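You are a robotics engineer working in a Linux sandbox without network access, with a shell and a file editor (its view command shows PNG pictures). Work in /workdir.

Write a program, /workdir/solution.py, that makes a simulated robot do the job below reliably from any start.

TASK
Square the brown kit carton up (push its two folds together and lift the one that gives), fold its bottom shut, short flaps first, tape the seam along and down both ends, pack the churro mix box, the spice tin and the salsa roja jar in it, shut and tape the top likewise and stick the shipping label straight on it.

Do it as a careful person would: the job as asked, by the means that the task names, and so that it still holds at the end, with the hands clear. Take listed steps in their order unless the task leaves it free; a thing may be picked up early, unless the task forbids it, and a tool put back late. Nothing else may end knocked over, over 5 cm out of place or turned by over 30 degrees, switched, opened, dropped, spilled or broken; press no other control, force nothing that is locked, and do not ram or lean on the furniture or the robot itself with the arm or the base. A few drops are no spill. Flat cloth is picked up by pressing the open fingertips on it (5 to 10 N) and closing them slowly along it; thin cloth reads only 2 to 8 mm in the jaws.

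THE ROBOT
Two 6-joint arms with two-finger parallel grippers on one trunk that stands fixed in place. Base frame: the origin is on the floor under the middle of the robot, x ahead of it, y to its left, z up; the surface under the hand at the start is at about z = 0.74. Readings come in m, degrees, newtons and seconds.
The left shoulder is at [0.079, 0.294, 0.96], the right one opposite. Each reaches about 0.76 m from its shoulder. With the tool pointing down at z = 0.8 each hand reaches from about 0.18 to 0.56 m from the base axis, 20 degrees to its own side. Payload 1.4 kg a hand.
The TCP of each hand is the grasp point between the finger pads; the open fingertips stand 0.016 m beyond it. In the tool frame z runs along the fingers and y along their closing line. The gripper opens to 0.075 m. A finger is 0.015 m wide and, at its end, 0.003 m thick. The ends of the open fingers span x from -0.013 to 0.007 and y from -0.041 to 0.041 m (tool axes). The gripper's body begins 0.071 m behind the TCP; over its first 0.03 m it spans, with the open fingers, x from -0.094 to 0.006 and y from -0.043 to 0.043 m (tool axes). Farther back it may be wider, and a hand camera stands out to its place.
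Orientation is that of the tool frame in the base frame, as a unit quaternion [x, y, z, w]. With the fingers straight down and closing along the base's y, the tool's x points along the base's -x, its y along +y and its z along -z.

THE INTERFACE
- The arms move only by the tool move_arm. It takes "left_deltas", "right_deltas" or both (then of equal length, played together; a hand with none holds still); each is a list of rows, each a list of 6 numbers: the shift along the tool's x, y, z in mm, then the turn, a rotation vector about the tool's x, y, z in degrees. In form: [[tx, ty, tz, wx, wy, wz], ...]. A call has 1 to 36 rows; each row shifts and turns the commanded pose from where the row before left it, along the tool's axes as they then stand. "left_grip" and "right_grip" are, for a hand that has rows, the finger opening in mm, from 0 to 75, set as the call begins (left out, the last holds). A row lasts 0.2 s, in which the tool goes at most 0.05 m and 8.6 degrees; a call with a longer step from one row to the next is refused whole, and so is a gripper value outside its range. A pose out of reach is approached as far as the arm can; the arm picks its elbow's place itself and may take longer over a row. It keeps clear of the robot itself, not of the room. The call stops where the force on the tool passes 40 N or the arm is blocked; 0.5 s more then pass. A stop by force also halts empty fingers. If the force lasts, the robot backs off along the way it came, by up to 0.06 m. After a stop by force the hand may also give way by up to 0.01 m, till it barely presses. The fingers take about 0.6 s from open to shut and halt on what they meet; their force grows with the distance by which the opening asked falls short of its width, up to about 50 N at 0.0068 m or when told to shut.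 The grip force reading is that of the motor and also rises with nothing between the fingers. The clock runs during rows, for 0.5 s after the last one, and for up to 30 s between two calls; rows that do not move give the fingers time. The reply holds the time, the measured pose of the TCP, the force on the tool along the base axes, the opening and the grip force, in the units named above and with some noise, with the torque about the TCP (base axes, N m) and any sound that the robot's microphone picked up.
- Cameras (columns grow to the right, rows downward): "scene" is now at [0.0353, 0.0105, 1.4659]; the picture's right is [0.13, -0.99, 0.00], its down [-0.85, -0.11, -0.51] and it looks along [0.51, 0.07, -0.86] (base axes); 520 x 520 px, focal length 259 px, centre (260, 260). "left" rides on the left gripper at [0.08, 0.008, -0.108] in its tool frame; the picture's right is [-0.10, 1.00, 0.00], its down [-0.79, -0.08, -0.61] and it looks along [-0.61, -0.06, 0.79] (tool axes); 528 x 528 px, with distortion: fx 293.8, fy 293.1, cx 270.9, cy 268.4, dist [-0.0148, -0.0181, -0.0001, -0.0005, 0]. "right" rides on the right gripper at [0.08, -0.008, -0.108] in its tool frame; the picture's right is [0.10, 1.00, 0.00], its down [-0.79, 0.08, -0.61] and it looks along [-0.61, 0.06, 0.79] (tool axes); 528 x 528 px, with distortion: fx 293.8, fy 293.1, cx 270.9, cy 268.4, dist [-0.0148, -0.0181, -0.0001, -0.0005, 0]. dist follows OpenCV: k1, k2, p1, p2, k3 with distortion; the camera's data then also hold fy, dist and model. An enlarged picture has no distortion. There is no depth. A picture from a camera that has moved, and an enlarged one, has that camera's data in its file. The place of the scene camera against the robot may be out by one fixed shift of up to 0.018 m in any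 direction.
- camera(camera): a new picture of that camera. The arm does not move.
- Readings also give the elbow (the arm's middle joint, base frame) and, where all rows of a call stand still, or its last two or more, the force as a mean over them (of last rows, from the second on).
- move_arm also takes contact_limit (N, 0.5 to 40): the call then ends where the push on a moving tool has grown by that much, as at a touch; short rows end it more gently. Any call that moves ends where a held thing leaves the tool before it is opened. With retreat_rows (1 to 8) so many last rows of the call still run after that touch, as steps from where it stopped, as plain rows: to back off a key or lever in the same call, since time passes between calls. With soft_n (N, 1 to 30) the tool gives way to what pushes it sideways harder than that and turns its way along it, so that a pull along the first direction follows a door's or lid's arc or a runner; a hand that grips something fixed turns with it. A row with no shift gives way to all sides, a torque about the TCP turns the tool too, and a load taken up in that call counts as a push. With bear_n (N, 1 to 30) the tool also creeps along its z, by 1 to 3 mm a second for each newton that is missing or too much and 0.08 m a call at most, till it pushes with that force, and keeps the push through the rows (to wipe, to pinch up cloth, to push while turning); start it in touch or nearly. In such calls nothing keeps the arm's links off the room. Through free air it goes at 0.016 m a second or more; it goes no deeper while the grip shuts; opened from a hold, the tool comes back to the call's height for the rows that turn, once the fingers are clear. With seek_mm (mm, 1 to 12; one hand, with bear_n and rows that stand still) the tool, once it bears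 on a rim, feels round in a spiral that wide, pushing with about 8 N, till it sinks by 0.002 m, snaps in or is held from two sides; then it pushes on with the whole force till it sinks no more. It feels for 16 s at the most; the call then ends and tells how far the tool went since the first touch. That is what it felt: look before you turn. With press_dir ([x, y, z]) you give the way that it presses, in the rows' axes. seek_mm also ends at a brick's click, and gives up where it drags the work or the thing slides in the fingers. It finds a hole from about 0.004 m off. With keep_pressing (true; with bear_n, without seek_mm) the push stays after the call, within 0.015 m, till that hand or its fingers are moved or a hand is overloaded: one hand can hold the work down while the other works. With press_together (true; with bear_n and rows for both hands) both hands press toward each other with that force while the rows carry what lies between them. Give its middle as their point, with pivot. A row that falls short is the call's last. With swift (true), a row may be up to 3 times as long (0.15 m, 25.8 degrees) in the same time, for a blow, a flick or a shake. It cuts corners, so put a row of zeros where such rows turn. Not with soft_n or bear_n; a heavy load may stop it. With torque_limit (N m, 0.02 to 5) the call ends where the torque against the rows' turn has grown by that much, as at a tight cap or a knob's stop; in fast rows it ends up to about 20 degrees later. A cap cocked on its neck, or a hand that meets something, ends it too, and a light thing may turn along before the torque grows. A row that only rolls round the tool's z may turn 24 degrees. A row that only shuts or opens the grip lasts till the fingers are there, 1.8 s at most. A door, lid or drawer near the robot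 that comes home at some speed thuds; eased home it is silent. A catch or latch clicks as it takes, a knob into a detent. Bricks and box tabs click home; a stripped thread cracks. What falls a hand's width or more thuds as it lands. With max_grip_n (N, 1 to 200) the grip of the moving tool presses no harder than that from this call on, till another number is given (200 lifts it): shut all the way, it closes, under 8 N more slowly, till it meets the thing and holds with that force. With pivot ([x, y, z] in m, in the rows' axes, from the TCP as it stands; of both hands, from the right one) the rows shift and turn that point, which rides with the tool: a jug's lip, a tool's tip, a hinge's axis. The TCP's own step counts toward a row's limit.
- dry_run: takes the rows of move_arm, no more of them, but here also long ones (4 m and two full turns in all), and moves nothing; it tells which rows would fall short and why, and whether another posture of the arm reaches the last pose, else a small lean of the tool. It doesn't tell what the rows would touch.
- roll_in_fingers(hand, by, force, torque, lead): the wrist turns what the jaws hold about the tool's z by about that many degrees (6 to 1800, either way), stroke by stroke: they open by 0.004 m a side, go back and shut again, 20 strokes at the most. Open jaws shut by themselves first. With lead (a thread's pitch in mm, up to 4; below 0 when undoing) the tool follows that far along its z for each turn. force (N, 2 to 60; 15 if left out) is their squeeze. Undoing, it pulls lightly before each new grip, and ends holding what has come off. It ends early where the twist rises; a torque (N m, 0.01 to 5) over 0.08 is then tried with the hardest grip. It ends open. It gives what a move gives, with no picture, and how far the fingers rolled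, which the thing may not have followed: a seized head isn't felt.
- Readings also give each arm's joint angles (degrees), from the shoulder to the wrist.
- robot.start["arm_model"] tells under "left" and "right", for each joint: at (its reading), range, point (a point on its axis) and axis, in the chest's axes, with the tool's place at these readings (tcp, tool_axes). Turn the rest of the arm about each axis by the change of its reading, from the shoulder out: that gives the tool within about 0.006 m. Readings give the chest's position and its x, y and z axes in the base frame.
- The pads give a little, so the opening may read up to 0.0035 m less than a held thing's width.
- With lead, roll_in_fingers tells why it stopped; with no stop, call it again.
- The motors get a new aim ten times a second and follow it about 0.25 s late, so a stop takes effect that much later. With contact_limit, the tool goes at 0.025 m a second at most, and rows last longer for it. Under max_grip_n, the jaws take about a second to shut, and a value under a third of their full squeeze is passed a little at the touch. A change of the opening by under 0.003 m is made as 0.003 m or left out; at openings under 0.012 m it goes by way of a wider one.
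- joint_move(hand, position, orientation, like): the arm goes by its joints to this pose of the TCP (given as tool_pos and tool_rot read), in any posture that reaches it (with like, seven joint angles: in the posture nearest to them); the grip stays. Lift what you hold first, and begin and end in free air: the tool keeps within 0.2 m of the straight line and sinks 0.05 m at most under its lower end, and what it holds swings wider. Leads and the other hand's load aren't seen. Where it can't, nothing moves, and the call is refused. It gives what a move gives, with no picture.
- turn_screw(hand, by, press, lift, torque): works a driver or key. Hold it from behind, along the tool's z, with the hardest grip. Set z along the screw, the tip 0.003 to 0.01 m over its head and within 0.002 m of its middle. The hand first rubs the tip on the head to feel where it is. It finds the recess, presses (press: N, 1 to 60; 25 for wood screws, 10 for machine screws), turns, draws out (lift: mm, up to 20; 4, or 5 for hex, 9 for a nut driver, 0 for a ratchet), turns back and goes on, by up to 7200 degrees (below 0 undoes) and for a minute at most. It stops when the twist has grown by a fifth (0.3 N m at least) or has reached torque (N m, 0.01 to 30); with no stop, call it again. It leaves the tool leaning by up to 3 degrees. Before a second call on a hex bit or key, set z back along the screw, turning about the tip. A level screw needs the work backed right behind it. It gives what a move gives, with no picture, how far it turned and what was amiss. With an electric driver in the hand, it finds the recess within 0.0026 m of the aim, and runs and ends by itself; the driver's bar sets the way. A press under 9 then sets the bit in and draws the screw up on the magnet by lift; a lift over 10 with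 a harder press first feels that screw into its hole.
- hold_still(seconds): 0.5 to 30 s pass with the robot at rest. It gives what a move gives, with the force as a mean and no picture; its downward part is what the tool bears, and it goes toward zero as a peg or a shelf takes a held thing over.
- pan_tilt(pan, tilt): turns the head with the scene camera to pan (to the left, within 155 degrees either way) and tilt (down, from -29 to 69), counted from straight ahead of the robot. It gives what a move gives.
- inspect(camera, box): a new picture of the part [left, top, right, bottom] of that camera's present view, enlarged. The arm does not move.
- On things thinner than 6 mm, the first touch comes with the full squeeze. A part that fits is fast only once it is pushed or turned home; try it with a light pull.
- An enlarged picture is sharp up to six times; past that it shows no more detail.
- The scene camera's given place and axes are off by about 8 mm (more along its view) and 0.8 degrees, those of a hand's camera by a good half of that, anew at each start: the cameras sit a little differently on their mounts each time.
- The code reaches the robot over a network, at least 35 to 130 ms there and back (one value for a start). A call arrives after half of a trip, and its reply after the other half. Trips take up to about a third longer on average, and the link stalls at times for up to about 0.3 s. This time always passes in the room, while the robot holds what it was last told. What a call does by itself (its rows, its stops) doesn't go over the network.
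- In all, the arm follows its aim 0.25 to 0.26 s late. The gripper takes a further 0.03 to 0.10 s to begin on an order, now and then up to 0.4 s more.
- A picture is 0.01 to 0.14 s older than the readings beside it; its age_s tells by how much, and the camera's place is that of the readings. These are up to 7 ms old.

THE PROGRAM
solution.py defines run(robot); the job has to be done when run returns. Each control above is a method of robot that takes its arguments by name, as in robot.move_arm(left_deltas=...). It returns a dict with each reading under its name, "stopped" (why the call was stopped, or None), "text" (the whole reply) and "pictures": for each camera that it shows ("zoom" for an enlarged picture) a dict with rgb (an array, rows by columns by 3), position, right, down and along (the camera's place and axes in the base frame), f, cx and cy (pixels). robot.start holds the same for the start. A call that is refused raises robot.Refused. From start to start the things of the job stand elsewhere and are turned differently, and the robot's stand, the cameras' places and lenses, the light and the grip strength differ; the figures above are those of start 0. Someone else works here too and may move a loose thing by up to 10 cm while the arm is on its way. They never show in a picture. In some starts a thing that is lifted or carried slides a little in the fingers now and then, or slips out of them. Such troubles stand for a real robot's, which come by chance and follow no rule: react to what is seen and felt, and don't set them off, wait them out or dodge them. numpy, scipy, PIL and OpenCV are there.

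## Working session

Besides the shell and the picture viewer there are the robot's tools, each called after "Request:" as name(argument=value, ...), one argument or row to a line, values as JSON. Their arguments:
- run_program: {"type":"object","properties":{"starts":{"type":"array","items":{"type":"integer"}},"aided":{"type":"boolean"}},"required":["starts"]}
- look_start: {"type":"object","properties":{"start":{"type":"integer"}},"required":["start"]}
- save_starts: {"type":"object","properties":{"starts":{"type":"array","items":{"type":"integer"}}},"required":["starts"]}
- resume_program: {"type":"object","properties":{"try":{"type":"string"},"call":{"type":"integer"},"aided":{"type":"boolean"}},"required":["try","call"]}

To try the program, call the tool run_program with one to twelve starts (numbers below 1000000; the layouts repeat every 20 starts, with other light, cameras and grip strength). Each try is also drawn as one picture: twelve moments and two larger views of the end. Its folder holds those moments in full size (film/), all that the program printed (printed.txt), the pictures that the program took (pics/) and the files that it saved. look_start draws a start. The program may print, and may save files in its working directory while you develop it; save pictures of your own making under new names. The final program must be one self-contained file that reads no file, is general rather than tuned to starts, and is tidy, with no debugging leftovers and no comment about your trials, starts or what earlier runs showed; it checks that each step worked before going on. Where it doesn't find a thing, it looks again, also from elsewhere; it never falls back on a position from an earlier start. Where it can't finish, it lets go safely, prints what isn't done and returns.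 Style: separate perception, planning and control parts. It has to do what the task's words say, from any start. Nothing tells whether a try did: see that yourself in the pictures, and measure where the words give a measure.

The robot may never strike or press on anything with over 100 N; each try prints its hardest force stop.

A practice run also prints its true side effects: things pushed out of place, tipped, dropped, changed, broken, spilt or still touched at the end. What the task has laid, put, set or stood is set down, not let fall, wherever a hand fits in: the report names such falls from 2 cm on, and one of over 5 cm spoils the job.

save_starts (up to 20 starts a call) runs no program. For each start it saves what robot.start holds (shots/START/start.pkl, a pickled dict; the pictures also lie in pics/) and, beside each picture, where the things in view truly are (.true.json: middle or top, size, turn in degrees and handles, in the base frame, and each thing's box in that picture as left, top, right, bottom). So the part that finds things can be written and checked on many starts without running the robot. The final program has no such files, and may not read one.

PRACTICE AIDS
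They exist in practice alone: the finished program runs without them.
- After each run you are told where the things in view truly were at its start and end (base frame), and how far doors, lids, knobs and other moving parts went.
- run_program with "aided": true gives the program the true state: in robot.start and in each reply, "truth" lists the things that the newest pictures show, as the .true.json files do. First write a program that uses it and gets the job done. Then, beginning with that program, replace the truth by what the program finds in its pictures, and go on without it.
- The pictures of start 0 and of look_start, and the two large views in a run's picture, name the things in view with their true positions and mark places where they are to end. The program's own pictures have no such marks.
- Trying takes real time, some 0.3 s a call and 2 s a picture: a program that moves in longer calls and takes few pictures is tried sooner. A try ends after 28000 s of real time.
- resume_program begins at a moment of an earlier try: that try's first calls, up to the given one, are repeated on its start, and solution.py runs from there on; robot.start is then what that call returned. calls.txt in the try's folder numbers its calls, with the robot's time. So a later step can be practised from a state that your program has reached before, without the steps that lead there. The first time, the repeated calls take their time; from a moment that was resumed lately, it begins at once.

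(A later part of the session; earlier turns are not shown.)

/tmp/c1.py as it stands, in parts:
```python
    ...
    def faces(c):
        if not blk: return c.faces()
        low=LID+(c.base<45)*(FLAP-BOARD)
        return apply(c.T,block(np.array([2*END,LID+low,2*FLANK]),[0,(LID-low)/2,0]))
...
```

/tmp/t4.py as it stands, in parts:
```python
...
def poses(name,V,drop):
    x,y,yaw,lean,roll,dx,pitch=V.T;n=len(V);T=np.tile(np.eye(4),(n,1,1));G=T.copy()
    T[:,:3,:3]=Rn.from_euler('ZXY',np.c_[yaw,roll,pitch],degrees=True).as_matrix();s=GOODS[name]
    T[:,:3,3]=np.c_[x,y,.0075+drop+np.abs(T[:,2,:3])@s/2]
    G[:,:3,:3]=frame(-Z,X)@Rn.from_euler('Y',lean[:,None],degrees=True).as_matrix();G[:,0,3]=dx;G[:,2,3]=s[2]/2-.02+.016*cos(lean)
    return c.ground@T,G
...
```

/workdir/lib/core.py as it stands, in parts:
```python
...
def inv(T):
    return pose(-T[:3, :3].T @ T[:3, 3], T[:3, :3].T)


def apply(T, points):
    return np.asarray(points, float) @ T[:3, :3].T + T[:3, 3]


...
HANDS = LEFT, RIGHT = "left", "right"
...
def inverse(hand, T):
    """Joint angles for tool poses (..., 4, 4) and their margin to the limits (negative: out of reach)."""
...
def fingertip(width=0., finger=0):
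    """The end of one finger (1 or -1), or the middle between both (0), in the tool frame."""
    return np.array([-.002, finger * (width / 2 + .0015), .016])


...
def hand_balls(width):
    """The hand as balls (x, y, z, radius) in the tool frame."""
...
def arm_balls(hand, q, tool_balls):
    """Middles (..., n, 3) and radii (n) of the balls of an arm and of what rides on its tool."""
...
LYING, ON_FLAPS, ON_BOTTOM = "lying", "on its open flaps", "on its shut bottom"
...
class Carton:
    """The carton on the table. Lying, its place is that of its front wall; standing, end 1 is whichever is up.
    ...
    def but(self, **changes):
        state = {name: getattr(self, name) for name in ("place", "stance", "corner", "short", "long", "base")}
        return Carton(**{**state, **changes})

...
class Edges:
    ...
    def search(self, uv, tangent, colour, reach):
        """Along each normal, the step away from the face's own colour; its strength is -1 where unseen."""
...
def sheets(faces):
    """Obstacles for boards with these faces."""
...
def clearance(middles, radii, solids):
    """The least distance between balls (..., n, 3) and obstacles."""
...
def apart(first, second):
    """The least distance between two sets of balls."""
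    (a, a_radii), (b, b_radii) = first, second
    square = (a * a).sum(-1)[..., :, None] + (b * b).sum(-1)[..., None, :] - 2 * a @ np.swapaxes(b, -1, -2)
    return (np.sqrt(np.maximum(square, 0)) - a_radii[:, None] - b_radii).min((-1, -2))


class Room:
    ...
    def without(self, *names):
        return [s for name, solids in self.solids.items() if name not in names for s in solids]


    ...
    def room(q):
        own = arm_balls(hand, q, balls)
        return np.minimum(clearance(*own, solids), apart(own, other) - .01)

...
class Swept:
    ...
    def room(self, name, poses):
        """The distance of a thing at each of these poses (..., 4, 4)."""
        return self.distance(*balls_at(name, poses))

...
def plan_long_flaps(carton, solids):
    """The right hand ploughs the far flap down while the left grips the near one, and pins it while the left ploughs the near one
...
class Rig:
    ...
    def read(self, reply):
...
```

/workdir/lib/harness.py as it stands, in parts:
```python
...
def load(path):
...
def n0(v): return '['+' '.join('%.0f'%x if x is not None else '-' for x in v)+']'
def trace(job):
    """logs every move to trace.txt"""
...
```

```bash
cd /workdir; for s in 19 17 4; do echo == $s; grep -n "slf" /dev/null; W=150 ./tt 055 $s 300 460 | grep -E "slf" | head -24 | tail -20; done
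```

```text
== 19
323 slf/fold L lag[1 3 3] F[-2 -1 4] w3 R lag[-4 2 2] F[1 7 0] w0 | [507 -134 792] -85 90 c87 [1 85 -1 92]  
324 slf/fold L lag[-0 6 3] F[-2 -5 3] w3 R lag[-4 -9 -10] F[-0 7 3] w0 | [506 -135 792] -85 90 c87 [31 85 -1 92]  
325 slf/fold L lag[0 5 3] F[-1 -4 6] w3 R lag[-1 1 -7] F[0 10 1] w0 | [505 -137 793] -86 90 c87 [39 85 -0 92]  
326 slf/fold L lag[0 5 3] F[-1 -3 5] w3 R lag[2 5 0] F[-2 9 2] w0 | [505 -137 792] -86 90 c87 [49 85 -1 92]  
327 slf/fold L lag[0 5 3] F[-1 -4 3] w3 R lag[3 -7 -4] F[-1 1 4] w0 | [505 -137 792] -86 90 c87 [73 88 -1 92]  
328 slf/fold L lag[0 4 3] F[7 2 6] w3 R lag[4 -16 -8] F[-1 -3 5] w0 | [505 -137 792] -86 90 c87 [90 90 -1 93]  
329 seal/slf L lag[2 1 3] F[-6 -4 0] w3 R lag[4 -17 -10] F[2 -1 18] w0 | [505 -137 792] -86 90 c87 [90 91 -1 93]  
330 seal/slf/grip L lag[2 2 4] F[0 -0 0] w29 R lag[4 -17 -10] F[1 -0 18] w0 | [505 -137 792] -86 90 c87 [90 91 -1 93]  
331 seal/slf L lag[-1 1 -5] F[-3 -4 -2] w29 R lag[4 -17 -10] F[1 0 18] w0 | [505 -137 792] -86 90 c87 [90 91 -1 93]  
332 seal/slf L lag[0 3 3] F[0 1 2] w0 R lag[4 -17 -10] F[1 -1 18] w0 | [505 -137 792] -86 90 c87 [90 91 -1 93]  
333 slf/fold L lag[1 2 3] F[-1 -0 1] w0 R lag[4 -17 -10] F[1 -2 18] w0 | [505 -137 792] -86 90 c87 [90 91 -1 93]  
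334 slf/fold L lag[-4 4 -5] F[5 -1 5] w0 R lag[4 -19 -10] F[1 1 16] w0 | [505 -137 792] -86 90 c87 [90 91 16 93]  
335 slf/fold L lag[-4 -0 -5] F[-3 -8 2] w0 R lag[4 -19 -10] F[1 1 18] w0 | [505 -137 792] -86 90 c87 [90 91 30 93]  
336 slf/fold L lag[3 -13 2] F[3 -6 6] w0 R lag[4 -19 -10] F[2 3 18] w0 | [505 -137 792] -86 90 c87 [90 91 37 93]  
337 slf/fold L lag[3 -11 3] F[-0 -8 6] w0 R lag[4 -21 -11] F[1 3 18] w0 | [505 -137 792] -86 90 c87 [90 91 37 93]  
338 slf/fold L lag[2 -23 14] F[-6 -12 10] w0 R lag[4 -20 -11] F[2 3 20] w0 | [505 -137 792] -86 90 c87 [90 91 37 93]  
339 slf/fold L lag[-2 -19 -7] F[-2 -10 8] w0 R lag[3 -12 -11] F[0 4 18] w0 | [515 -143 792] -91 90 c87 [90 91 43 93]  
340 slf/fold L lag[-8 -28 -10] F[-3 -13 12] w0 R lag[3 -13 -11] F[0 5 17] w0 | [515 -143 792] -91 90 c87 [90 91 43 93]  
341 slf/fold L lag[-8 -27 -10] F[-1 -12 12] w0 R lag[3 -13 -11] F[1 6 16] w0 | [515 -143 792] -91 90 c87 [90 91 43 93]  
342 slf/fold L lag[-10 -29 -11] F[-2 -12 12] w0 R lag[3 -13 -11] F[1 6 17] w0 | [515 -143 792] -91 90 c87 [90 91 43 93]  
== 17
329 slf/fold L lag[-0 2 3] F[4 2 8] w3 R lag[-2 1 1] F[1 6 1] w0 | [508 -132 792] -84 90 c87 [1 85 -1 92]  
330 slf/fold L lag[-1 4 3] F[-3 -7 3] w3 R lag[0 -12 -13] F[-2 3 2] w0 | [507 -133 792] -84 90 c87 [32 85 -1 92]  
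331 slf/fold L lag[-1 3 3] F[-0 -3 6] w3 R lag[1 -2 -7] F[-1 8 1] w0 | [506 -135 793] -85 90 c87 [38 85 -0 92]  
332 slf/fold L lag[-1 3 3] F[0 -3 5] w3 R lag[3 7 -0] F[-1 6 2] w0 | [506 -136 792] -86 90 c87 [46 85 -0 92]  
333 slf/fold L lag[-1 3 3] F[6 -1 7] w3 R lag[2 5 3] F[-1 -0 3] w0 | [506 -136 792] -86 90 c87 [62 87 -1 92]  
334 slf/fold L lag[-1 2 3] F[-2 -3 4] w3 R lag[2 -9 -7] F[0 -0 4] w0 | [506 -136 792] -86 90 c87 [90 90 -1 92]  
335 seal/slf L lag[-0 1 4] F[6 4 4] w3 R lag[5 -8 -10] F[-2 -1 15] w0 | [506 -136 792] -86 90 c87 [90 90 -1 92]  
336 seal/slf/grip L lag[0 0 4] F[0 1 -0] w30 R lag[5 -8 -10] F[0 -1 17] w0 | [506 -136 792] -86 90 c87 [90 90 -1 92]  
337 seal/slf L lag[2 -0 -5] F[-0 0 -2] w30 R lag[5 -8 -10] F[0 -1 16] w0 | [506 -136 792] -86 90 c87 [90 90 -1 92]  
338 seal/slf L lag[-2 0 2] F[1 2 2] w0 R lag[5 -8 -10] F[-0 -1 16] w0 | [506 -136 792] -86 90 c87 [90 90 -1 92]  
339 slf/fold L lag[-2 -0 2] F[-0 -0 2] w0 R lag[5 -8 -10] F[-1 0 16] w0 | [506 -136 792] -86 90 c87 [90 90 -1 92]  
340 slf/fold L lag[-6 3 -7] F[-5 -7 3] w0 R lag[4 -11 -11] F[0 3 16] w0 | [506 -136 792] -86 90 c87 [90 90 17 92]  
341 slf/fold L lag[-6 1 -8] F[-4 -7 2] w0 R lag[4 -11 -11] F[-0 3 16] w0 | [506 -136 792] -86 90 c87 [90 91 32 92]  
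342 slf/fold L lag[2 -15 -1] F[2 -3 5] w0 R lag[4 -11 -11] F[-1 3 16] w0 | [506 -136 792] -86 90 c87 [90 91 38 92]  
343 slf/fold L lag[-0 -3 -1] F[-1 -9 2] w0 R lag[4 -13 -12] F[1 6 16] w0 | [506 -136 792] -86 90 c87 [90 91 47 92]  
344 slf/fold L lag[0 -2 2] F[2 -3 5] w0 R lag[4 -11 -11] F[0 2 17] w0 | [506 -136 792] -86 90 c87 [90 91 63 92]  
345 slf/fold L lag[1 1 2] F[1 -1 7] w0 R lag[4 -10 -10] F[-0 1 16] w0 | [506 -136 792] -86 90 c87 [90 91 80 92]  
346 seal/slf L lag[5 -9 -2] F[1 -0 11] w0 R lag[4 -9 -10] F[1 -0 16] w0 | [506 -136 792] -86 90 c87 [90 91 90 92]  
347 seal/slf L lag[4 -12 -4] F[1 -3 18] w42 R lag[4 -9 -10] F[0 0 14] w0 | [506 -136 792] -86 90 c87 [90 91 90 93]  
348 slf/lift_off L lag[4 -12 -4] F[1 -2 18] w42 R lag[-1 2 -1] F[-2 -4 -1] w0 | [506 -136 792] -86 90 c87 [90 91 90 93]  
== 4
418 seal/slf/grip L lag[-3 -3 2] F[1 0 2] w3 | [506 -143 792] -86 90 c88 [-2 85 -0 93]  
419 slf/fold L lag[-4 -2 2] F[7 3 6] w3 R lag[0 2 2] F[0 6 -0] w0 | [506 -142 793] -86 90 c88 [-1 85 -0 93]  
420 slf/fold L lag[-5 2 1] F[-8 -8 3] w3 R lag[-1 -10 -10] F[0 8 4] w0 | [507 -143 792] -86 90 c88 [28 85 0 93]  
421 slf/fold L lag[-5 2 1] F[-1 -4 6] w3 R lag[-1 -1 -9] F[-2 10 2] w0 | [507 -143 792] -86 90 c88 [38 85 0 93]  
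422 slf/fold L lag[-5 1 1] F[-3 -4 4] w3 R lag[3 9 -0] F[-2 3 2] w0 | [505 -147 792] -88 90 c88 [41 85 1 93]  
423 slf/fold L lag[-5 1 1] F[-3 -5 4] w3 R lag[3 7 2] F[-0 4 4] w0 | [505 -147 792] -88 90 c88 [60 86 1 93]  
424 slf/fold L lag[-5 0 1] F[3 -2 7] w3 R lag[4 -3 -4] F[-1 -1 4] w0 | [505 -147 792] -88 90 c88 [86 89 0 93]  
425 seal/slf L lag[-3 -3 2] F[-4 -2 -1] w3 R lag[5 -5 -11] F[0 2 16] w0 | [504 -147 792] -88 90 c88 [90 91 0 93]  
426 seal/slf/grip L lag[-3 -3 2] F[-2 0 -1] w30 R lag[5 -5 -11] F[0 2 16] w0 | [504 -147 792] -88 90 c88 [90 91 0 93]  
427 seal/slf L lag[-2 -1 -4] F[-1 -1 -3] w30 R lag[5 -5 -11] F[0 2 16] w0 | [504 -147 792] -88 90 c88 [90 91 0 93]  
428 seal/slf L lag[2 1 4] F[-0 0 2] w0 R lag[5 -5 -11] F[-1 2 15] w0 | [504 -147 792] -88 90 c88 [90 91 0 93]  
429 slf/fold L lag[1 -2 2] F[-4 -4 -1] w0 R lag[5 -5 -11] F[0 0 16] w0 | [504 -147 792] -88 90 c88 [90 91 0 93]  
430 slf/fold L lag[-6 3 -7] F[5 -2 3] w0 R lag[4 -7 -11] F[-2 4 14] w0 | [504 -147 792] -88 90 c88 [90 91 18 93]  
431 slf/fold L lag[-5 -1 -6] F[-2 -8 1] w0 R lag[5 -7 -11] F[-1 4 16] w0 | [504 -147 792] -88 90 c88 [90 91 31 93]  
432 slf/fold L lag[1 -12 1] F[-4 -9 3] w0 R lag[4 -7 -11] F[-1 5 15] w0 | [504 -147 792] -88 90 c88 [90 91 40 93]  
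433 slf/fold L lag[1 -9 -1] F[-2 -7 4] w0 R lag[4 -7 -11] F[-2 4 14] w0 | [504 -147 792] -88 90 c88 [90 91 63 93]  
434 slf/fold L lag[1 -4 1] F[0 -4 6] w0 R lag[4 -6 -11] F[-2 2 16] w0 | [504 -147 792] -88 90 c88 [90 91 79 93]  
435 seal/slf L lag[6 -14 -4] F[4 1 9] w0 R lag[5 -4 -11] F[-1 -0 16] w0 | [504 -147 792] -88 90 c88 [90 91 90 93]  
436 seal/slf L lag[5 -17 -6] F[0 -6 17] w42 R lag[5 -4 -11] F[-1 2 15] w0 | [504 -147 792] -88 90 c88 [90 91 89 93]  
437 slf/lift_off L lag[5 -17 -6] F[2 -3 17] w42 R lag[-2 1 -2] F[-1 -0 -3] w0 | [504 -147 792] -88 90 c88 [90 91 89 93]  
```

```bash
cd /workdir; W=170 ./tt 055 11 140 170; sed -n 24,36p runs/055_start11/log.txt | cut -c1-170
```

```text
141 slf/travel/grip L lag[1 1 0] F[3 2 0] w60 | [353 -151 866] -83 90 c87 [-1 94 -1 88]  
142 seal/slf/travel L lag[2 -1 0] F[0 1 -0] w60 R lag[2 -2 -0] F[-0 -2 -1] w0 | [353 -151 866] -83 90 c87 [-1 94 -1 88]  
144 seal/slf L lag[2 -2 -3] F[2 1 1] w60 | [353 -151 866] -83 90 c87 [-1 94 -1 88]  
145 seal/slf/grip L lag[1 -1 -3] F[0 3 0] w2 | [352 -151 866] -84 90 c87 [-0 94 -1 88]  
146 slf/fold L lag[1 -1 -4] F[0 1 4] w2 R lag[2 0 -3] F[0 8 2] w0 | [352 -151 866] -84 90 c87 [-0 94 -1 88]  
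147 slf/fold L lag[-0 1 -4] F[-3 -8 1] w2 R lag[2 -13 -16] F[1 4 4] w0 | [350 -151 866] -86 90 c88 [-0 94 20 88]  
148 slf/fold L lag[-0 0 -4] F[1 -3 5] w3 R lag[1 -10 -13] F[1 9 4] w0 | [349 -151 866] -86 90 c89 [0 94 33 88]  
149 slf/fold L lag[-0 -2 -4] F[-0 -4 4] w3 R lag[3 2 -5] F[-1 3 1] w0 | [347 -151 866] -86 89 c88 [1 94 33 88]  
150 slf/fold L lag[0 -3 -4] F[3 -2 5] w3 R lag[4 16 7] F[-0 1 3] w0 | [345 -151 866] -86 90 c88 [0 94 32 88]  
151 slf/fold L lag[-0 -5 -4] F[-0 -4 3] w3 R lag[3 11 5] F[1 8 7] w0 | [342 -151 866] -87 90 c89 [1 94 37 88]  
152 slf/fold L lag[0 -6 -4] F[-1 -4 2] w3 R lag[1 21 10] F[1 1 7] w0 | [342 -152 866] -87 90 c88 [1 94 38 88]  
153 seal/slf L lag[2 -25 -3] F[-0 -3 0] w3 R lag[27 20 -44] F[1 4 5] w0 | [320 -155 866] -89 90 c88 [4 94 18 88]  
154 seal/slf/grip L lag[-1 -13 -3] F[1 -1 1] w30 R lag[34 -0 -54] F[-0 -3 2] w0 | [314 -150 866] -99 90 c92 [3 94 17 88]  
155 seal/slf L lag[1 -0 -5] F[0 0 -2] w30 R lag[34 -6 -53] F[1 -0 1] w0 | [310 -142 866] -102 90 c92 [2 94 17 88]  
156 seal/slf L lag[2 -1 0] F[4 4 2] w0 R lag[34 -7 -54] F[0 -1 2] w0 | [310 -142 866] -102 90 c92 [2 94 17 88]  
157 slf/fold L lag[1 -2 0] F[-3 -3 -2] w0 R lag[34 -7 -54] F[0 -1 2] w0 | [310 -142 866] -102 90 c92 [1 94 17 88]  
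158 slf/fold L lag[-21 14 -29] F[-1 -1 0] w0 R lag[32 -38 -61] F[0 -4 0] w0 | [334 -76 884] -140 97 c92 [2 94 17 88]  
159 slf/fold L lag[-19 10 -30] F[4 3 1] w0 R lag[31 -38 -61] F[1 -7 -1] w0 | [323 -81 866] -134 90 c90 [2 94 17 88]  
160 slf/fold L lag[-16 17 -26] F[-1 -2 0] w0 R lag[32 -42 -60] F[0 -4 -2] w0 | [321 -80 867] -134 90 c90 [2 94 17 88]  
161 slf/fold L lag[-21 12 -25] F[-4 -3 -0] w0 R lag[33 -40 -61] F[1 -1 -1] w0 | [333 -74 870] -136 91 c87 [3 94 17 88]  
162 slf/fold L lag[-20 11 -22] F[-4 -3 1] w0 R lag[37 -37 -63] F[1 -0 0] w0 | [350 -70 883] -142 97 c87 [2 94 17 88]  
163 slf/fold L lag[-16 1 -21] F[-6 -4 1] w0 R lag[42 -28 -63] F[2 -1 -1] w0 | [357 -75 872] -142 92 c88 [2 94 17 88]  
164 slf/fold L lag[-18 1 -24] F[-5 -4 1] w0 R lag[45 -27 -63] F[3 3 -0] w0 | [367 -74 869] -146 91 c88 [2 94 17 88]  
165 slf/fold L lag[-11 -1 -11] F[-3 -1 5] w0 R lag[48 -19 -63] F[2 2 1] w0 | [368 -80 866] -145 90 c90 [2 94 17 88]  
166 seal/slf L lag[-37 -15 -41] F[-3 0 4] w0 R lag[46 -9 -64] F[3 2 -0] w0 | [324 -126 866] -133 90 c92 [20 94 17 88]  
167 seal/slf L lag[-50 -34 -61] F[-6 -7 6] w42 R lag[45 -7 -65] F[3 1 1] w0 | [355 -95 866] -143 90 c87 [40 94 16 88]  
168 slf/lift_off L lag[-68 -44 -82] F[1 0 0] w42 R lag[6 -1 -3] F[-0 -6 -2] w0 | [367 -98 866] -154 90 c90 [17 94 16 88]  
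169 let_go/back_off L lag[1 -2 -1] F[-3 -4 -1] w42 R lag[1 -0 -1] F[0 1 0] w0 | [367 -98 866] -154 90 c90 [17 94 16 88]  
170 let_go/back_off L lag[2 -0 -2] F[5 4 0] w42 R lag[0 5 -0] F[-0 1 -0] w0 | [367 -98 866] -154 90 c90 [17 94 16 88]  
[98 187s]  confirm tape  True [492 -565 45] [-19 -8 -2]
[101 194s]  see crease/expect_carton 0.25 on its op [395 -48 -65] c93 [0 0 0 0] err [0 -4 1] c87 [0 -0 1 0]
[108 207s]  see fold_short_flaps/crease 0.51 on its op [408 -65 -63] c96 [27 0 0 0] err [0 -13 -1] c85 [-0 -0 1 26]
[110 210s]  see crease/expect_carton 0.60 on its op [407 -63 -63] c95 [27 0 0 0] err [-1 -12 -1] c85 [-0 -0 1 26]
[117 222s]  see fold_short_flaps/crease 0.58 on its op [415 -89 -57] c95 [27 27 0 0] err [0 -12 -1] c86 [-0 28 -1 26]
[121 228s]  see overbend_short_flaps/expect_carton 0.60 on its op [412 -86 -58] c93 [27 27 0 0] err [-3 -9 -2] c86 [-0 28 -1 26]
[130 246s]  see fold_short_flaps/overbend_short_flaps 0.62 on its op [416 -92 -57] c94 [90 90 0 0] err [-3 -10 -1] c87 [-2 99 -2 98]
[134 253s]  see lead/expect_carton 0.48 on its op [417 -92 -57] c94 [90 90 0 0] err [-2 -10 -1] c87 [-2 99 -2 98]
[140 262s]  see shift/lead 0.53 on its op [428 -150 -86] c89 [90 90 0 0] err [-1 -8 -3] c87 [-1 94 -1 88]
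[143 267s]  see shut_long_flaps/expect_carton 0.65 on its op [425 -152 -85] c92 [90 90 0 0] err [-4 -10 -2] c87 [-1 94 -1 88]
[168 300s] FAIL _run_code/whole/seal/shut_long_flaps the long flaps do not lie flat
[174 307s]  see whole/recover 0.10 on its op [398 -170 -93] c86 [90 90 50 50] err [-2 -3 61] c90 [17 94 16 88]
[175 307s]  see whole/recover 0.13 on its op [394 -168 -90] c88 [90 90 50 50] err [-7 -1 64] c90 [17 94 16 88]
```

```bash
cd /workdir; cat > /tmp/f1.py <<'E'
import glob,re,sys
for f in sorted(glob.glob('runs/05[0-9]_start*/trace.txt')):
    L=open(f).read().splitlines()
    groups=[];cur=[]
    for i,l in enumerate(L):
        if 'shut_long_flaps/fold' in l: cur.append(l)
        elif cur: groups.append((cur,l));cur=[]
    for g,nxt in groups:
        def p(l):
            m={h:re.search(h+r'(?:\*[\d.]+)? lag\[([^\]]*)\] F\[[^\]]*\] w(\d+)',l) for h in 'LR'}
            fl=re.search(r'c\d+ \[([^\]]*)\]',l).group(1).split()
            return {h:m[h] and list(map(int,m[h].group(1).split())) for h in 'LR'},{h:m[h] and int(m[h].group(2)) for h in 'LR'},fl
        a=[p(l) for l in g]
        top='792]' in g[0] or '793]' in g[0]
        fa=[0,2][int(abs(int(a[-1][2][2])-int(a[0][2][2]))>abs(int(a[-1][2][0])-int(a[0][2][0])))]
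        h='L' if 'L lag' in nxt and ('twist' in nxt or a[0][1]['L']==0) else 'R'
        print(f[5:-10],g[0].split()[0],'top' if top else 'bot',h,' '.join('%s:%d,%d'%(x[2][fa],x[0][h][1],x[0][h][2]) for x in a[1:] if x[0][h])[:110],'->',p(nxt)[0][h],p(nxt)[2][fa])
E
python /tmp/f1.py | sort -k4,4 -k3,3 | cut -c1-175
```

```text
051_start0 161 bot L 16:2,-9 31:-1,-7 42:-9,-3 48:-8,-6 68:2,1 80:7,5 -> [0, 0, 0] 77
051_start0 195 bot L 57:8,-29 66:2,-28 64:12,-19 74:8,-15 85:3,-12 90:0,-4 -> [0, 0, 0] 70
051_start0 237 bot L 55:18,-22 62:10,-20 74:8,-16 85:2,-13 90:1,-3 -> [-1, -5, 1] 90
051_start1 175 bot L 19:1,-9 31:-3,-8 48:-10,-5 51:-4,-3 69:2,0 80:5,5 -> [2, 0, 1] 90
051_start1 218 bot L 62:8,-31 71:5,-27 68:13,-21 78:9,-17 80:8,-15 82:6,-4 -> [2, 5, 1] 77
051_start1 261 bot L 61:9,-30 69:4,-27 68:10,-23 75:11,-12 79:8,-12 83:7,-4 -> [0, 0, 0] 62
051_start1 304 bot L 62:8,-30 70:4,-28 68:12,-23 76:12,-14 79:10,-15 81:8,-3 -> [2, 4, 1] 78
051_start12 182 bot L 15:-1,-7 33:-1,-8 46:-3,2 67:-3,-2 80:-1,2 -> [6, -11, -3] 90
051_start12 247 bot L 64:9,-29 71:6,-27 69:11,-20 61:11,-18 53:3,-20 54:1,-5 -> [1, 7, 0] 61
051_start12 320 bot L 62:10,-31 70:5,-29 66:11,-21 74:9,-14 86:0,-15 90:-4,-6 -> [0, -7, -2] 90
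051_start3 163 bot L 17:1,-9 31:-3,-8 48:-7,-5 69:-8,-7 71:-4,7 -> [-1, 0, -1] 90
051_start4 144 bot L 19:3,-13 31:-2,-11 39:-14,-3 47:-10,-7 57:20,5 59:23,5 66:11,-13 71:-4,-7 86:-9,-3 -> [1, 0, -1] 90
051_start4 182 bot L 62:6,-30 70:3,-27 68:12,-20 64:15,-17 76:9,-16 78:8,-4 -> [2, 8, 0] 69
051_start4 225 bot L 55:17,-22 62:10,-20 73:7,-16 82:3,-12 90:-1,-4 -> [-1, -7, -1] 90
051_start7 157 bot L 18:2,-11 32:-2,-9 37:-12,-1 47:-7,-6 70:2,0 84:9,4 -> [2, 2, 2] 90
051_start7 192 bot L 54:18,-22 60:11,-19 73:4,-16 83:-1,-10 90:-3,0 -> [1, -6, 3] 90
051_start9 154 bot L 19:4,-11 31:0,-10 38:-13,-4 49:-9,-9 55:25,5 24:17,-33 23:9,-28 24:2,-13 -> [-21, 7, -16] 28
051_start9 194 bot L 29:10,-27 35:-4,-23 35:2,-14 49:4,1 65:3,1 74:4,7 -> [1, 1, 0] 90
051_start9 228 bot L 62:8,-30 70:4,-27 68:12,-21 68:14,-15 76:9,-17 78:8,-4 -> [1, 5, 0] 75
051_start9 273 bot L 60:8,-30 69:5,-27 67:11,-21 76:12,-14 81:6,-16 81:7,-4 -> [1, 4, 0] 77
055_start0 134 bot L 18:1,-9 31:-2,-7 43:-9,2 71:-8,-5 82:-5,2 -> [6, -13, 2] 90
055_start11 157 bot L 2:14,-29 2:10,-30 2:17,-26 3:12,-25 2:11,-22 2:1,-21 2:1,-24 2:-1,-11 -> [-37, -15, -41] 20
055_start11 204 bot L 15:9,-2 15:-4,-20 15:13,-4 15:2,-16 15:13,-4 15:4,-16 15:10,-5 18:4,-3 21:4,12 -> [-15, -13, -27] 16
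055_start11 252 bot L 12:8,-10 12:-3,-13 12:6,-6 14:-3,-8 -> [-49, -40, -34] 19
055_start11 295 bot L -3:7,-9 -2:0,-12 -2:-1,-8 -> [-35, -24, -53] 3
055_start12 167 bot L 20:3,-9 33:-3,-11 44:-6,2 67:-5,-2 79:-2,2 -> [9, -12, -2] 90
055_start14 141 bot L 19:3,-9 32:-2,-9 43:-9,1 67:-6,-3 80:-4,2 -> [10, -13, -1] 90
055_start14 192 bot L 90:6,-11 90:-2,-12 90:-1,-4 -> [2, -8, -1] 90
055_start14 243 bot L 90:7,-11 90:-1,-14 90:0,-4 -> [3, -9, -1] 90
055_start14 309 bot L 90:6,-14 90:1,-14 90:0,-4 -> [3, -8, -1] 90
055_start15 148 bot L 18:2,-6 30:0,-5 38:-12,-1 51:-4,-6 68:-7,-4 80:-4,2 -> [8, -15, 0] 90
055_start17 130 bot L 17:1,-7 31:-1,-6 38:-13,1 50:-3,-2 69:-4,-2 81:-4,3 -> [7, -11, 1] 90
055_start18 178 bot L 16:2,-7 30:-2,-8 42:-9,2 67:-6,-1 78:-4,4 -> [8, -12, 0] 90
055_start19 134 bot L 18:3,-8 30:-1,-6 38:-11,0 54:-2,-6 66:-8,0 80:-5,4 -> [8, -13, 2] 90
055_start2 154 bot L 17:3,-7 30:0,-6 38:-12,1 50:-3,-4 66:-6,-2 79:-3,2 -> [8, -13, 0] 90
055_start3 109 bot L 16:3,-8 30:0,-6 43:-7,-2 61:-8,0 74:-4,5 -> [1, -12, -1] 90
055_start4 139 bot L 16:2,-8 30:1,-6 36:-12,0 51:-2,-4 65:-6,-1 80:-3,2 -> [8, -13, -1] 90
055_start4 225 bot L 90:5,-13 90:1,-11 90:-2,-3 -> [1, -9, 0] 90
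055_start7 142 bot L 18:3,-7 30:0,-5 36:-12,0 52:-3,-6 68:-8,-3 81:-6,3 -> [7, -14, 2] 90
055_start14 491 top L 16:0,-8 31:-1,-8 45:-4,-1 63:-3,0 80:2,1 -> [8, -9, -4] 90
055_start14 544 top L 58:3,-8 69:0,-4 80:1,2 -> [4, -8, -4] 90
055_start15 350 top L 17:3,-7 32:0,-7 41:-9,1 63:-7,-1 80:-2,0 -> [7, -13, -4] 90
055_start17 339 top L 17:3,-7 32:1,-8 38:-15,-1 47:-3,-1 63:-2,2 80:1,2 -> [5, -9, -2] 90
055_start17 430 top L 90:8,-10 90:0,-9 90:-2,-5 -> [-1, -10, -2] 90
055_start17 510 top L 90:8,-11 90:0,-12 90:-2,-4 -> [-1, -11, -1] 90
055_start17 587 top L 90:10,-5 90:-3,-7 90:-4,-3 -> [2, -11, -2] 90
055_start19 333 top L 16:4,-5 30:0,-5 37:-13,2 37:-11,3 37:-23,14 43:-19,-7 43:-28,-10 43:-27,-10 43:-29,-11 43:-29,-11 43:-29,-11 4 -> [2, -6, 5] 42
055_start19 367 top L 32:2,-3 38:-12,3 38:-11,4 38:-10,3 39:-20,12 40:-20,10 40:-19,10 40:-19,10 40:-19,10 40:-19,10 40:-19,10 40:-1 -> [2, -7, 6] 38
055_start19 401 top L 32:2,-3 40:-10,3 40:-24,12 41:-22,10 41:-19,10 41:-20,9 41:-19,9 41:-19,9 41:-19,9 41:-19,9 41:-19,8 41:-19,8  -> [3, -7, 5] 39
055_start19 437 top L 32:2,-2 38:-13,2 38:-11,3 38:-22,15 40:-20,11 40:-19,10 40:-18,10 40:-19,10 40:-19,10 40:-19,10 40:-19,10 40:- -> [2, -6, 5] 38
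055_start2 342 top L 17:4,-7 30:1,-6 30:-18,7 30:-17,7 32:-4,5 32:-21,19 32:-20,19 32:-20,19 32:-20,19 32:-20,19 32:-20,19 32:-20,1 -> [2, -5, 7] 30
055_start2 378 top L 30:-1,-2 31:-17,10 31:-16,9 32:-13,9 32:-12,8 32:-12,8 32:-12,8 32:-12,8 32:-12,8 32:-12,8 32:-12,8 32:-12,8 3 -> [2, -7, 6] 28
055_start2 412 top L 30:0,0 32:-16,10 32:-15,10 32:-12,9 32:-11,9 32:-12,8 32:-12,8 32:-12,8 32:-12,8 32:-11,8 32:-11,8 32:-11,8 32 -> [2, -6, 6] 28
055_start2 452 top L 29:-3,-1 29:-19,12 29:-18,11 30:-16,10 35:-1,-10 36:-1,-8 36:-19,0 36:-19,-1 36:-19,-1 36:-19,-2 36:-19,-2 36: -> [2, -6, 7] 34
055_start4 429 top L 18:3,-7 31:-1,-6 40:-12,1 63:-9,-1 79:-4,1 -> [6, -14, -4] 90
051_start0 150 bot R 30:-11,-14 44:-9,-16 41:3,0 48:15,7 69:-6,0 90:-13,-4 -> [2, -12, -6] 90
051_start0 184 bot R 55:-36,-33 59:-31,-28 66:-28,-19 74:-16,-11 74:-16,-11 90:2,-2 -> [6, -6, -6] 90
051_start0 227 bot R 55:-32,-29 58:-28,-23 64:-25,-16 75:-14,-11 88:-2,-1 -> [6, -4, -6] 90
051_start1 164 bot R 29:-10,-14 43:-9,-17 41:4,-1 47:14,7 58:7,2 89:-10,-3 -> [4, -8, -8] 90
051_start1 208 bot R 54:-35,-35 57:-32,-28 62:-28,-20 67:-14,-11 85:-7,-2 -> [4, -11, -8] 90
051_start1 251 bot R 55:-35,-34 58:-31,-28 63:-27,-19 69:-14,-11 86:-5,-2 -> [3, -10, -8] 90
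051_start1 293 bot R 55:-35,-34 58:-32,-28 64:-29,-19 65:-27,-20 70:-13,-12 88:-4,-3 -> [4, -8, -8] 90
051_start12 171 bot R 28:-8,-12 39:-3,-11 39:8,3 47:3,0 74:-9,-4 90:-11,-2 -> [4, -8, -6] 90
051_start12 236 bot R 57:-36,-34 61:-31,-29 66:-30,-20 67:-29,-21 70:-11,-11 87:-7,-1 -> [5, -8, -6] 90
051_start12 310 bot R 55:-35,-33 58:-30,-27 65:-27,-19 72:-12,-11 90:-5,-2 -> [6, -7, -5] 90
051_start2 158 bot R 32:-10,-14 44:-7,-14 55:-5,-4 34:-28,-14 34:-21,-24 34:-20,-23 34:-22,-24 34:-22,-24 34:-22,-24 34:-22,-24 34: -> None 34
051_start3 152 bot R 29:-11,-14 43:-9,-16 41:4,-1 50:14,6 72:-11,-5 89:-12,-5 -> [4, -11, -10] 90
051_start4 134 bot R 26:-7,-10 43:-7,-13 42:3,1 61:6,4 89:-10,-3 -> [2, -9, -7] 90
051_start4 171 bot R 55:-34,-35 58:-30,-30 64:-31,-21 64:-30,-21 70:-16,-12 85:-9,-1 -> [5, -12, -7] 90
051_start4 215 bot R 56:-33,-29 58:-30,-23 65:-25,-16 76:-15,-12 89:-1,-2 -> [5, -4, -7] 90
051_start7 147 bot R 31:-9,-15 44:-6,-14 43:4,2 61:7,4 90:-10,-3 -> [2, -8, -5] 90
051_start7 181 bot R 56:-34,-28 60:-30,-23 68:-26,-16 80:-18,-12 81:-15,-13 90:6,-1 -> [6, -1, -6] 90
051_start9 144 bot R 32:-11,-15 44:-8,-14 44:4,2 65:2,1 90:-9,-5 -> [2, -8, -8] 90
051_start9 179 bot R 62:-31,-31 70:-25,-29 76:-32,-23 77:-33,-24 77:-33,-25 84:-24,-17 84:-21,-17 84:-19,-18 85:-18,-18 90:-4,-5 -> [5, -6, -8] 90
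051_start9 218 bot R 56:-36,-34 58:-32,-28 65:-27,-19 71:-13,-11 89:-5,-3 -> [4, -9, -7] 90
051_start9 262 bot R 55:-36,-33 59:-31,-28 67:-29,-19 67:-27,-20 73:-12,-12 89:-4,-3 -> [4, -7, -7] 90
055_start0 123 bot R 25:-9,-13 39:-6,-13 37:7,0 51:12,6 72:-11,-3 88:-12,-1 -> [2, -11, -6] 90
055_start11 146 bot R 20:-13,-16 33:-10,-13 33:2,-5 32:16,7 37:11,5 38:21,10 -> [27, 20, -44] 18
055_start11 189 bot R 17:-15,-15 17:-11,-11 17:-4,-10 -> [31, -24, -56] 17
055_start11 237 bot R 12:-16,-14 12:-11,-11 12:-3,-8 -> [32, -39, -62] 12
055_start11 280 bot R 14:-15,-15 14:-10,-11 14:-4,-10 -> [31, -38, -64] 14
055_start12 153 bot R 28:-7,-12 39:-3,-11 39:9,3 51:-1,0 76:-21,-5 78:-21,-7 80:-21,-10 81:-15,-10 90:3,-4 -> [3, 3, -6] 90
055_start14 131 bot R 25:-8,-12 39:-5,-12 39:5,0 55:10,3 82:1,0 -> [6, 2, -9] 90
055_start14 182 bot R 90:-17,-14 90:-9,-8 90:1,-5 -> [5, 1, -9] 90
055_start14 233 bot R 90:-18,-12 90:-7,-8 90:2,-5 -> [4, 2, -9] 90
055_start14 299 bot R 90:-19,-13 90:-8,-9 90:1,-6 -> [5, 1, -9] 90
055_start15 138 bot R 30:-9,-12 39:-4,-10 39:10,1 61:6,4 88:-11,-2 -> [4, -8, -7] 90
055_start17 120 bot R 30:-11,-12 40:-4,-10 39:9,0 57:13,4 88:-8,-1 -> [4, -5, -7] 90
055_start18 167 bot R 23:-10,-13 37:-8,-13 35:5,-2 38:17,9 51:10,2 80:1,0 -> [7, 3, -10] 90
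055_start19 124 bot R 29:-9,-11 40:-3,-10 40:8,1 63:4,4 89:-10,-1 -> [4, -7, -6] 90
055_start2 142 bot R 29:-8,-9 41:-3,-9 51:0,-2 72:-13,-4 75:-16,-8 76:-15,-10 90:-6,-7 -> [4, -6, -9] 90
055_start3 98 bot R 27:-9,-12 38:-4,-11 37:7,1 52:14,6 68:-6,-1 85:-9,-1 -> [5, -7, -9] 90
055_start4 129 bot R 30:-8,-13 39:-4,-10 39:10,0 64:0,3 87:-11,-2 -> [3, -10, -7] 90
055_start4 215 bot R 90:-16,-13 90:-8,-8 90:0,-4 -> [5, 0, -7] 90
055_start7 131 bot R 27:-8,-12 39:-3,-11 38:8,3 44:7,0 63:5,3 88:-7,-1 -> [3, -5, -5] 90
055_start14 481 top R 27:-11,-12 38:-4,-11 44:5,-2 59:3,1 84:-5,-4 -> [4, -7, -13] 90
055_start14 534 top R 61:-9,-9 69:-3,-2 81:2,1 -> [6, -2, -13] 90
055_start15 340 top R 30:-9,-11 39:-1,-9 46:7,-1 59:8,4 87:-4,-4 -> [6, -6, -11] 90
055_start17 329 top R 32:-12,-13 38:-2,-7 46:7,0 62:5,3 90:-9,-7 -> [5, -8, -10] 90
055_start17 420 top R 90:-17,-12 90:-9,-8 90:2,-4 -> [7, -2, -10] 90
055_start17 500 top R 90:-18,-16 90:-12,-10 90:-4,-6 -> [7, -5, -10] 90
055_start17 577 top R 90:-18,-17 90:-12,-11 90:-5,-6 -> [4, -6, -10] 90
055_start19 323 top R 31:-9,-10 39:1,-7 49:5,0 73:-7,-4 90:-16,-8 -> [4, -17, -10] 90
055_start19 357 top R 66:-9,-10 74:-5,-3 89:-9,-4 -> [4, -10, -10] 90
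055_start19 391 top R 65:-8,-9 74:-3,-4 88:-5,-3 -> [4, -7, -10] 90
055_start19 425 top R 65:-8,-9 74:-5,-4 89:-8,-4 -> [4, -9, -10] 90
055_start2 332 top R 32:-8,-11 41:-1,-8 52:3,-2 67:-2,-1 88:-16,-10 -> [6, -16, -14] 90
055_start2 366 top R 61:-10,-10 69:-6,-5 84:-9,-3 -> [4, -10, -15] 90
055_start2 402 top R 61:-9,-11 69:-6,-5 84:-9,-4 -> [6, -10, -15] 90
055_start2 437 top R 59:-11,-9 69:-7,-5 83:-7,-3 -> [6, -9, -15] 90
055_start4 419 top R 28:-10,-10 38:-1,-9 41:9,0 60:7,2 86:-3,-4 -> [5, -5, -11] 90
```

```bash
cd /workdir; ls runs/055_start2/film runs/055_start19/film; sed -n 76,83p runs/055_start19/log.txt | cut -c1-150; for s in 17 15 4 14; do grep "shut_long_flaps/expect" runs/055_start$s/log.txt | grep "its sh" | head -1 | cut -c1-150; done; cat > /tmp/f2.py <<'E'
import sys; sys.path.insert(0,'/workdir/lib')
from harness import *
job=pickle.load(open('/workdir/runs/055_start2/ck_7.pkl','rb'))[0]
for stance in (ON_BOTTOM,ON_FLAPS):
    c=Carton((.428,-.15,-85),stance,short=90)
    (grip,poses,pushes,spread),score=plan_long_flaps(c,job.room.without('carton'))
    print(stance,score)
    for h in HANDS:
        for T,p in zip(poses[h],pushes[h]):
            L=inv(c.lid)@T
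            print(h,'tip',n0(apply(L,fingertip())*1e3),'z',L[:3,2],'x',L[:3,0],'push',p@c.lid[:3,:3])
    pin=poses[RIGHT][-2]
    b=hand_balls(0)
    for a in (20,25,30,35,40,45,50,60,70):
        s=sheets(c.but(long=[90,a]).faces()[[9]])
        d=[clearance(apply(pin,b[k:k+1,:3]),b[k,3],s) for k in range(len(b))]
        k=int(np.argmin(d));print(a,'%.0f'%(1e3*d[k]),b[k],end=' | ')
    print()
    for T in poses[LEFT]: print('%.0f'%(1e3*apart(arm_balls(LEFT,inverse(LEFT,T)[0],b),arm_balls(RIGHT,inverse(RIGHT,pin)[0],b))),end=' ')
    print()
E
python /tmp/f2.py
```

```text
runs/055_start19/film:
00_0s.png
01_22s.png
02_85s.png
03_112s.png
04_143s.png
05_181s.png
06_250s.png
07_312s.png
08_405s.png
09_502s.png
10_688s.png
11_795s.png

runs/055_start2/film:
00_0s.png
01_52s.png
02_76s.png
03_117s.png
04_152s.png
05_190s.png
06_238s.png
07_302s.png
08_381s.png
09_537s.png
10_666s.png
11_788s.png
[295 547s]  see fold_short_flaps/crease 0.54 on its sh [398 -41 -96] c86 [27 27 0 0] err [-1 -3 -1] c87 [1 24 -1 26]
[298 552s]  see overbend_short_flaps/expect_carton 0.52 on its sh [395 -41 -97] c86 [27 27 0 0] err [-4 -2 -2] c87 [1 24 -1 26]
[307 570s]  see fold_short_flaps/overbend_short_flaps 0.55 on its sh [395 -41 -96] c87 [90 90 0 0] err [-4 -3 -1] c87 [0 85 -1 93]
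[311 577s]  see lead/expect_carton 0.38 on its sh [396 -43 -96] c88 [90 90 0 0] err [-3 -4 -1] c87 [0 85 -1 93]
[317 585s]  see shift/lead 0.43 on its sh [426 -143 -85] c87 [90 90 0 0] err [-3 -2 -0] c87 [0 85 -1 93]
[320 592s]  see shut_long_flaps/expect_carton 0.39 on its sh [429 -144 -86] c87 [90 90 0 0] err [-1 -4 -1] c87 [-1 85 -1 92]
[346 620s] FAIL whole/seal/shut_long_flaps/fold a long flap does not give
[351 627s]  see whole/recover 0.64 on its sh [435 -144 -91] c87 [90 90 50 40] err [-3 -2 -0] c87 [53 91 23 93]
[326 599s]  see shut_long_flaps/expect_carton 0.61 on its sh [427 -146 -85] c87 [90 90 0 0] err [-5 -5 -1] c87 [-1 85 -1 92]
[337 639s]  see shut_long_flaps/expect_carton 0.47 on its sh [428 -142 -86] c86 [90 90 0 0] err [-11 3 -2] c87 [-0 85 -1 93]
[416 747s]  see shut_long_flaps/expect_carton 0.63 on its sh [428 -144 -86] c86 [90 90 0 0] err [-1 3 0] c88 [-2 85 0 93]
[478 815s]  see shut_long_flaps/expect_carton 0.39 on its sh [431 -152 -85] c88 [90 90 0 0] err [-5 -1 0] c88 [-0 85 -1 93]
on its shut bottom 0.7177689045257829
left tip [-55 -103 60] z [ 0.469  0.153 -0.87 ] x [-0.    -0.985 -0.174] push [ 0.     0.656 -0.755]
left tip [-55 -76 59] z [ 0.469  0.153 -0.87 ] x [-0.    -0.985 -0.174] push [-0.     0.635 -0.773]
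left tip [-55 -54 52] z [ 0.469  0.153 -0.87 ] x [-0.    -0.985 -0.174] push [ 0.     0.663 -0.749]
left tip [-55 -35 38] z [ 0.469  0.153 -0.87 ] x [-0.    -0.985 -0.174] push [ 0.     0.588 -0.809]
left tip [-55 -24 23] z [ 0.469  0.153 -0.87 ] x [-0.    -0.985 -0.174] push [-0.     0.309 -0.951]
left tip [-55 -22 6] z [ 0.469  0.153 -0.87 ] x [-0.    -0.985 -0.174] push [ 0.  0. -1.]
right tip [15 102 60] z [-0.506  0.478 -0.718] x [-0.358 -0.874 -0.329] push [ 0.    -0.704 -0.71 ]
right tip [15 77 60] z [-0.506  0.478 -0.718] x [-0.358 -0.874 -0.329] push [ 0.    -0.71  -0.704]
right tip [15 55 52] z [-0.506  0.478 -0.718] x [-0.358 -0.874 -0.329] push [ 0.    -0.738 -0.675]
right tip [15 37 41] z [-0.506  0.42  -0.754] x [-0.358 -0.897 -0.259] push [-0.    -0.588 -0.809]
right tip [15 24 26] z [-0.506  0.349 -0.789] x [-0.358 -0.917 -0.176] push [ 0.    -0.309 -0.951]
right tip [15 22 6] z [-0.506  0.275 -0.818] x [-0.358 -0.929 -0.091] push [-0. -0. -1.]
20 29 [-0.013 -0.024 -0.085  0.021] | 25 23 [-0.013 -0.024 -0.085  0.021] | 30 18 [-0.013 -0.024 -0.085  0.021] | 35 14 [-0.013 -0.024 -0.085  0.021] | 40 11 [-0.013 -0.024 -0.085  0.021] | 45 10 [-0.013 -0.024 -0.085  0.021] | 50 10 [-0.013 -0.024 -0.085  0.021] | 60 8 [-0.01  -0.014 -0.048  0.015] | 70 7 [-0.005 -0.01  -0.028  0.011] | 
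90 90 89 80 73 69 87 
on its open flaps 0.69858679051713
left tip [-55 -103 60] z [ 0.579  0.241 -0.779] x [ 0.174 -0.97  -0.171] push [ 0.     0.637 -0.771]
left tip [-55 -77 60] z [ 0.579  0.241 -0.779] x [ 0.174 -0.97  -0.171] push [-0.     0.676 -0.737]
left tip [-55 -54 52] z [ 0.579  0.241 -0.779] x [ 0.174 -0.97  -0.171] push [ 0.     0.63  -0.777]
left tip [-55 -35 39] z [ 0.579  0.241 -0.779] x [ 0.174 -0.97  -0.171] push [ 0.     0.588 -0.809]
left tip [-55 -24 23] z [ 0.579  0.241 -0.779] x [ 0.174 -0.97  -0.171] push [-0.     0.309 -0.951]
left tip [-55 -22 7] z [ 0.579  0.241 -0.779] x [ 0.174 -0.97  -0.171] push [ 0.  0. -1.]
right tip [15 104 60] z [-0.445  0.523 -0.727] x [-0.363 -0.848 -0.387] push [-0.    -0.711 -0.703]
right tip [15 78 60] z [-0.445  0.523 -0.727] x [-0.363 -0.848 -0.387] push [ 0.    -0.717 -0.697]
right tip [15 55 52] z [-0.445  0.523 -0.727] x [-0.363 -0.848 -0.387] push [-0.    -0.719 -0.695]
right tip [15 37 41] z [-0.445  0.402 -0.8  ] x [-0.363 -0.898 -0.25 ] push [-0.    -0.588 -0.809]
right tip [15 24 25] z [-0.445  0.25  -0.86 ] x [-0.363 -0.928 -0.082] push [ 0.    -0.309 -0.951]
right tip [15 22 6] z [-0.445  0.089 -0.891] x [-0.363 -0.928  0.088] push [-0. -0. -1.]
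20 39 [ 0.08   0.    -0.115  0.019] | 25 40 [-0.013 -0.024 -0.085  0.021] | 30 36 [-0.013 -0.024 -0.085  0.021] | 35 32 [-0.013 -0.024 -0.085  0.021] | 40 29 [-0.013 -0.024 -0.085  0.021] | 45 27 [-0.01  -0.014 -0.048  0.015] | 50 23 [-0.01  -0.014 -0.048  0.015] | 60 18 [-0.005 -0.01  -0.028  0.011] | 70 15 [-0.005 -0.01  -0.028  0.011] | 
96 93 93 85 76 73 94 
```

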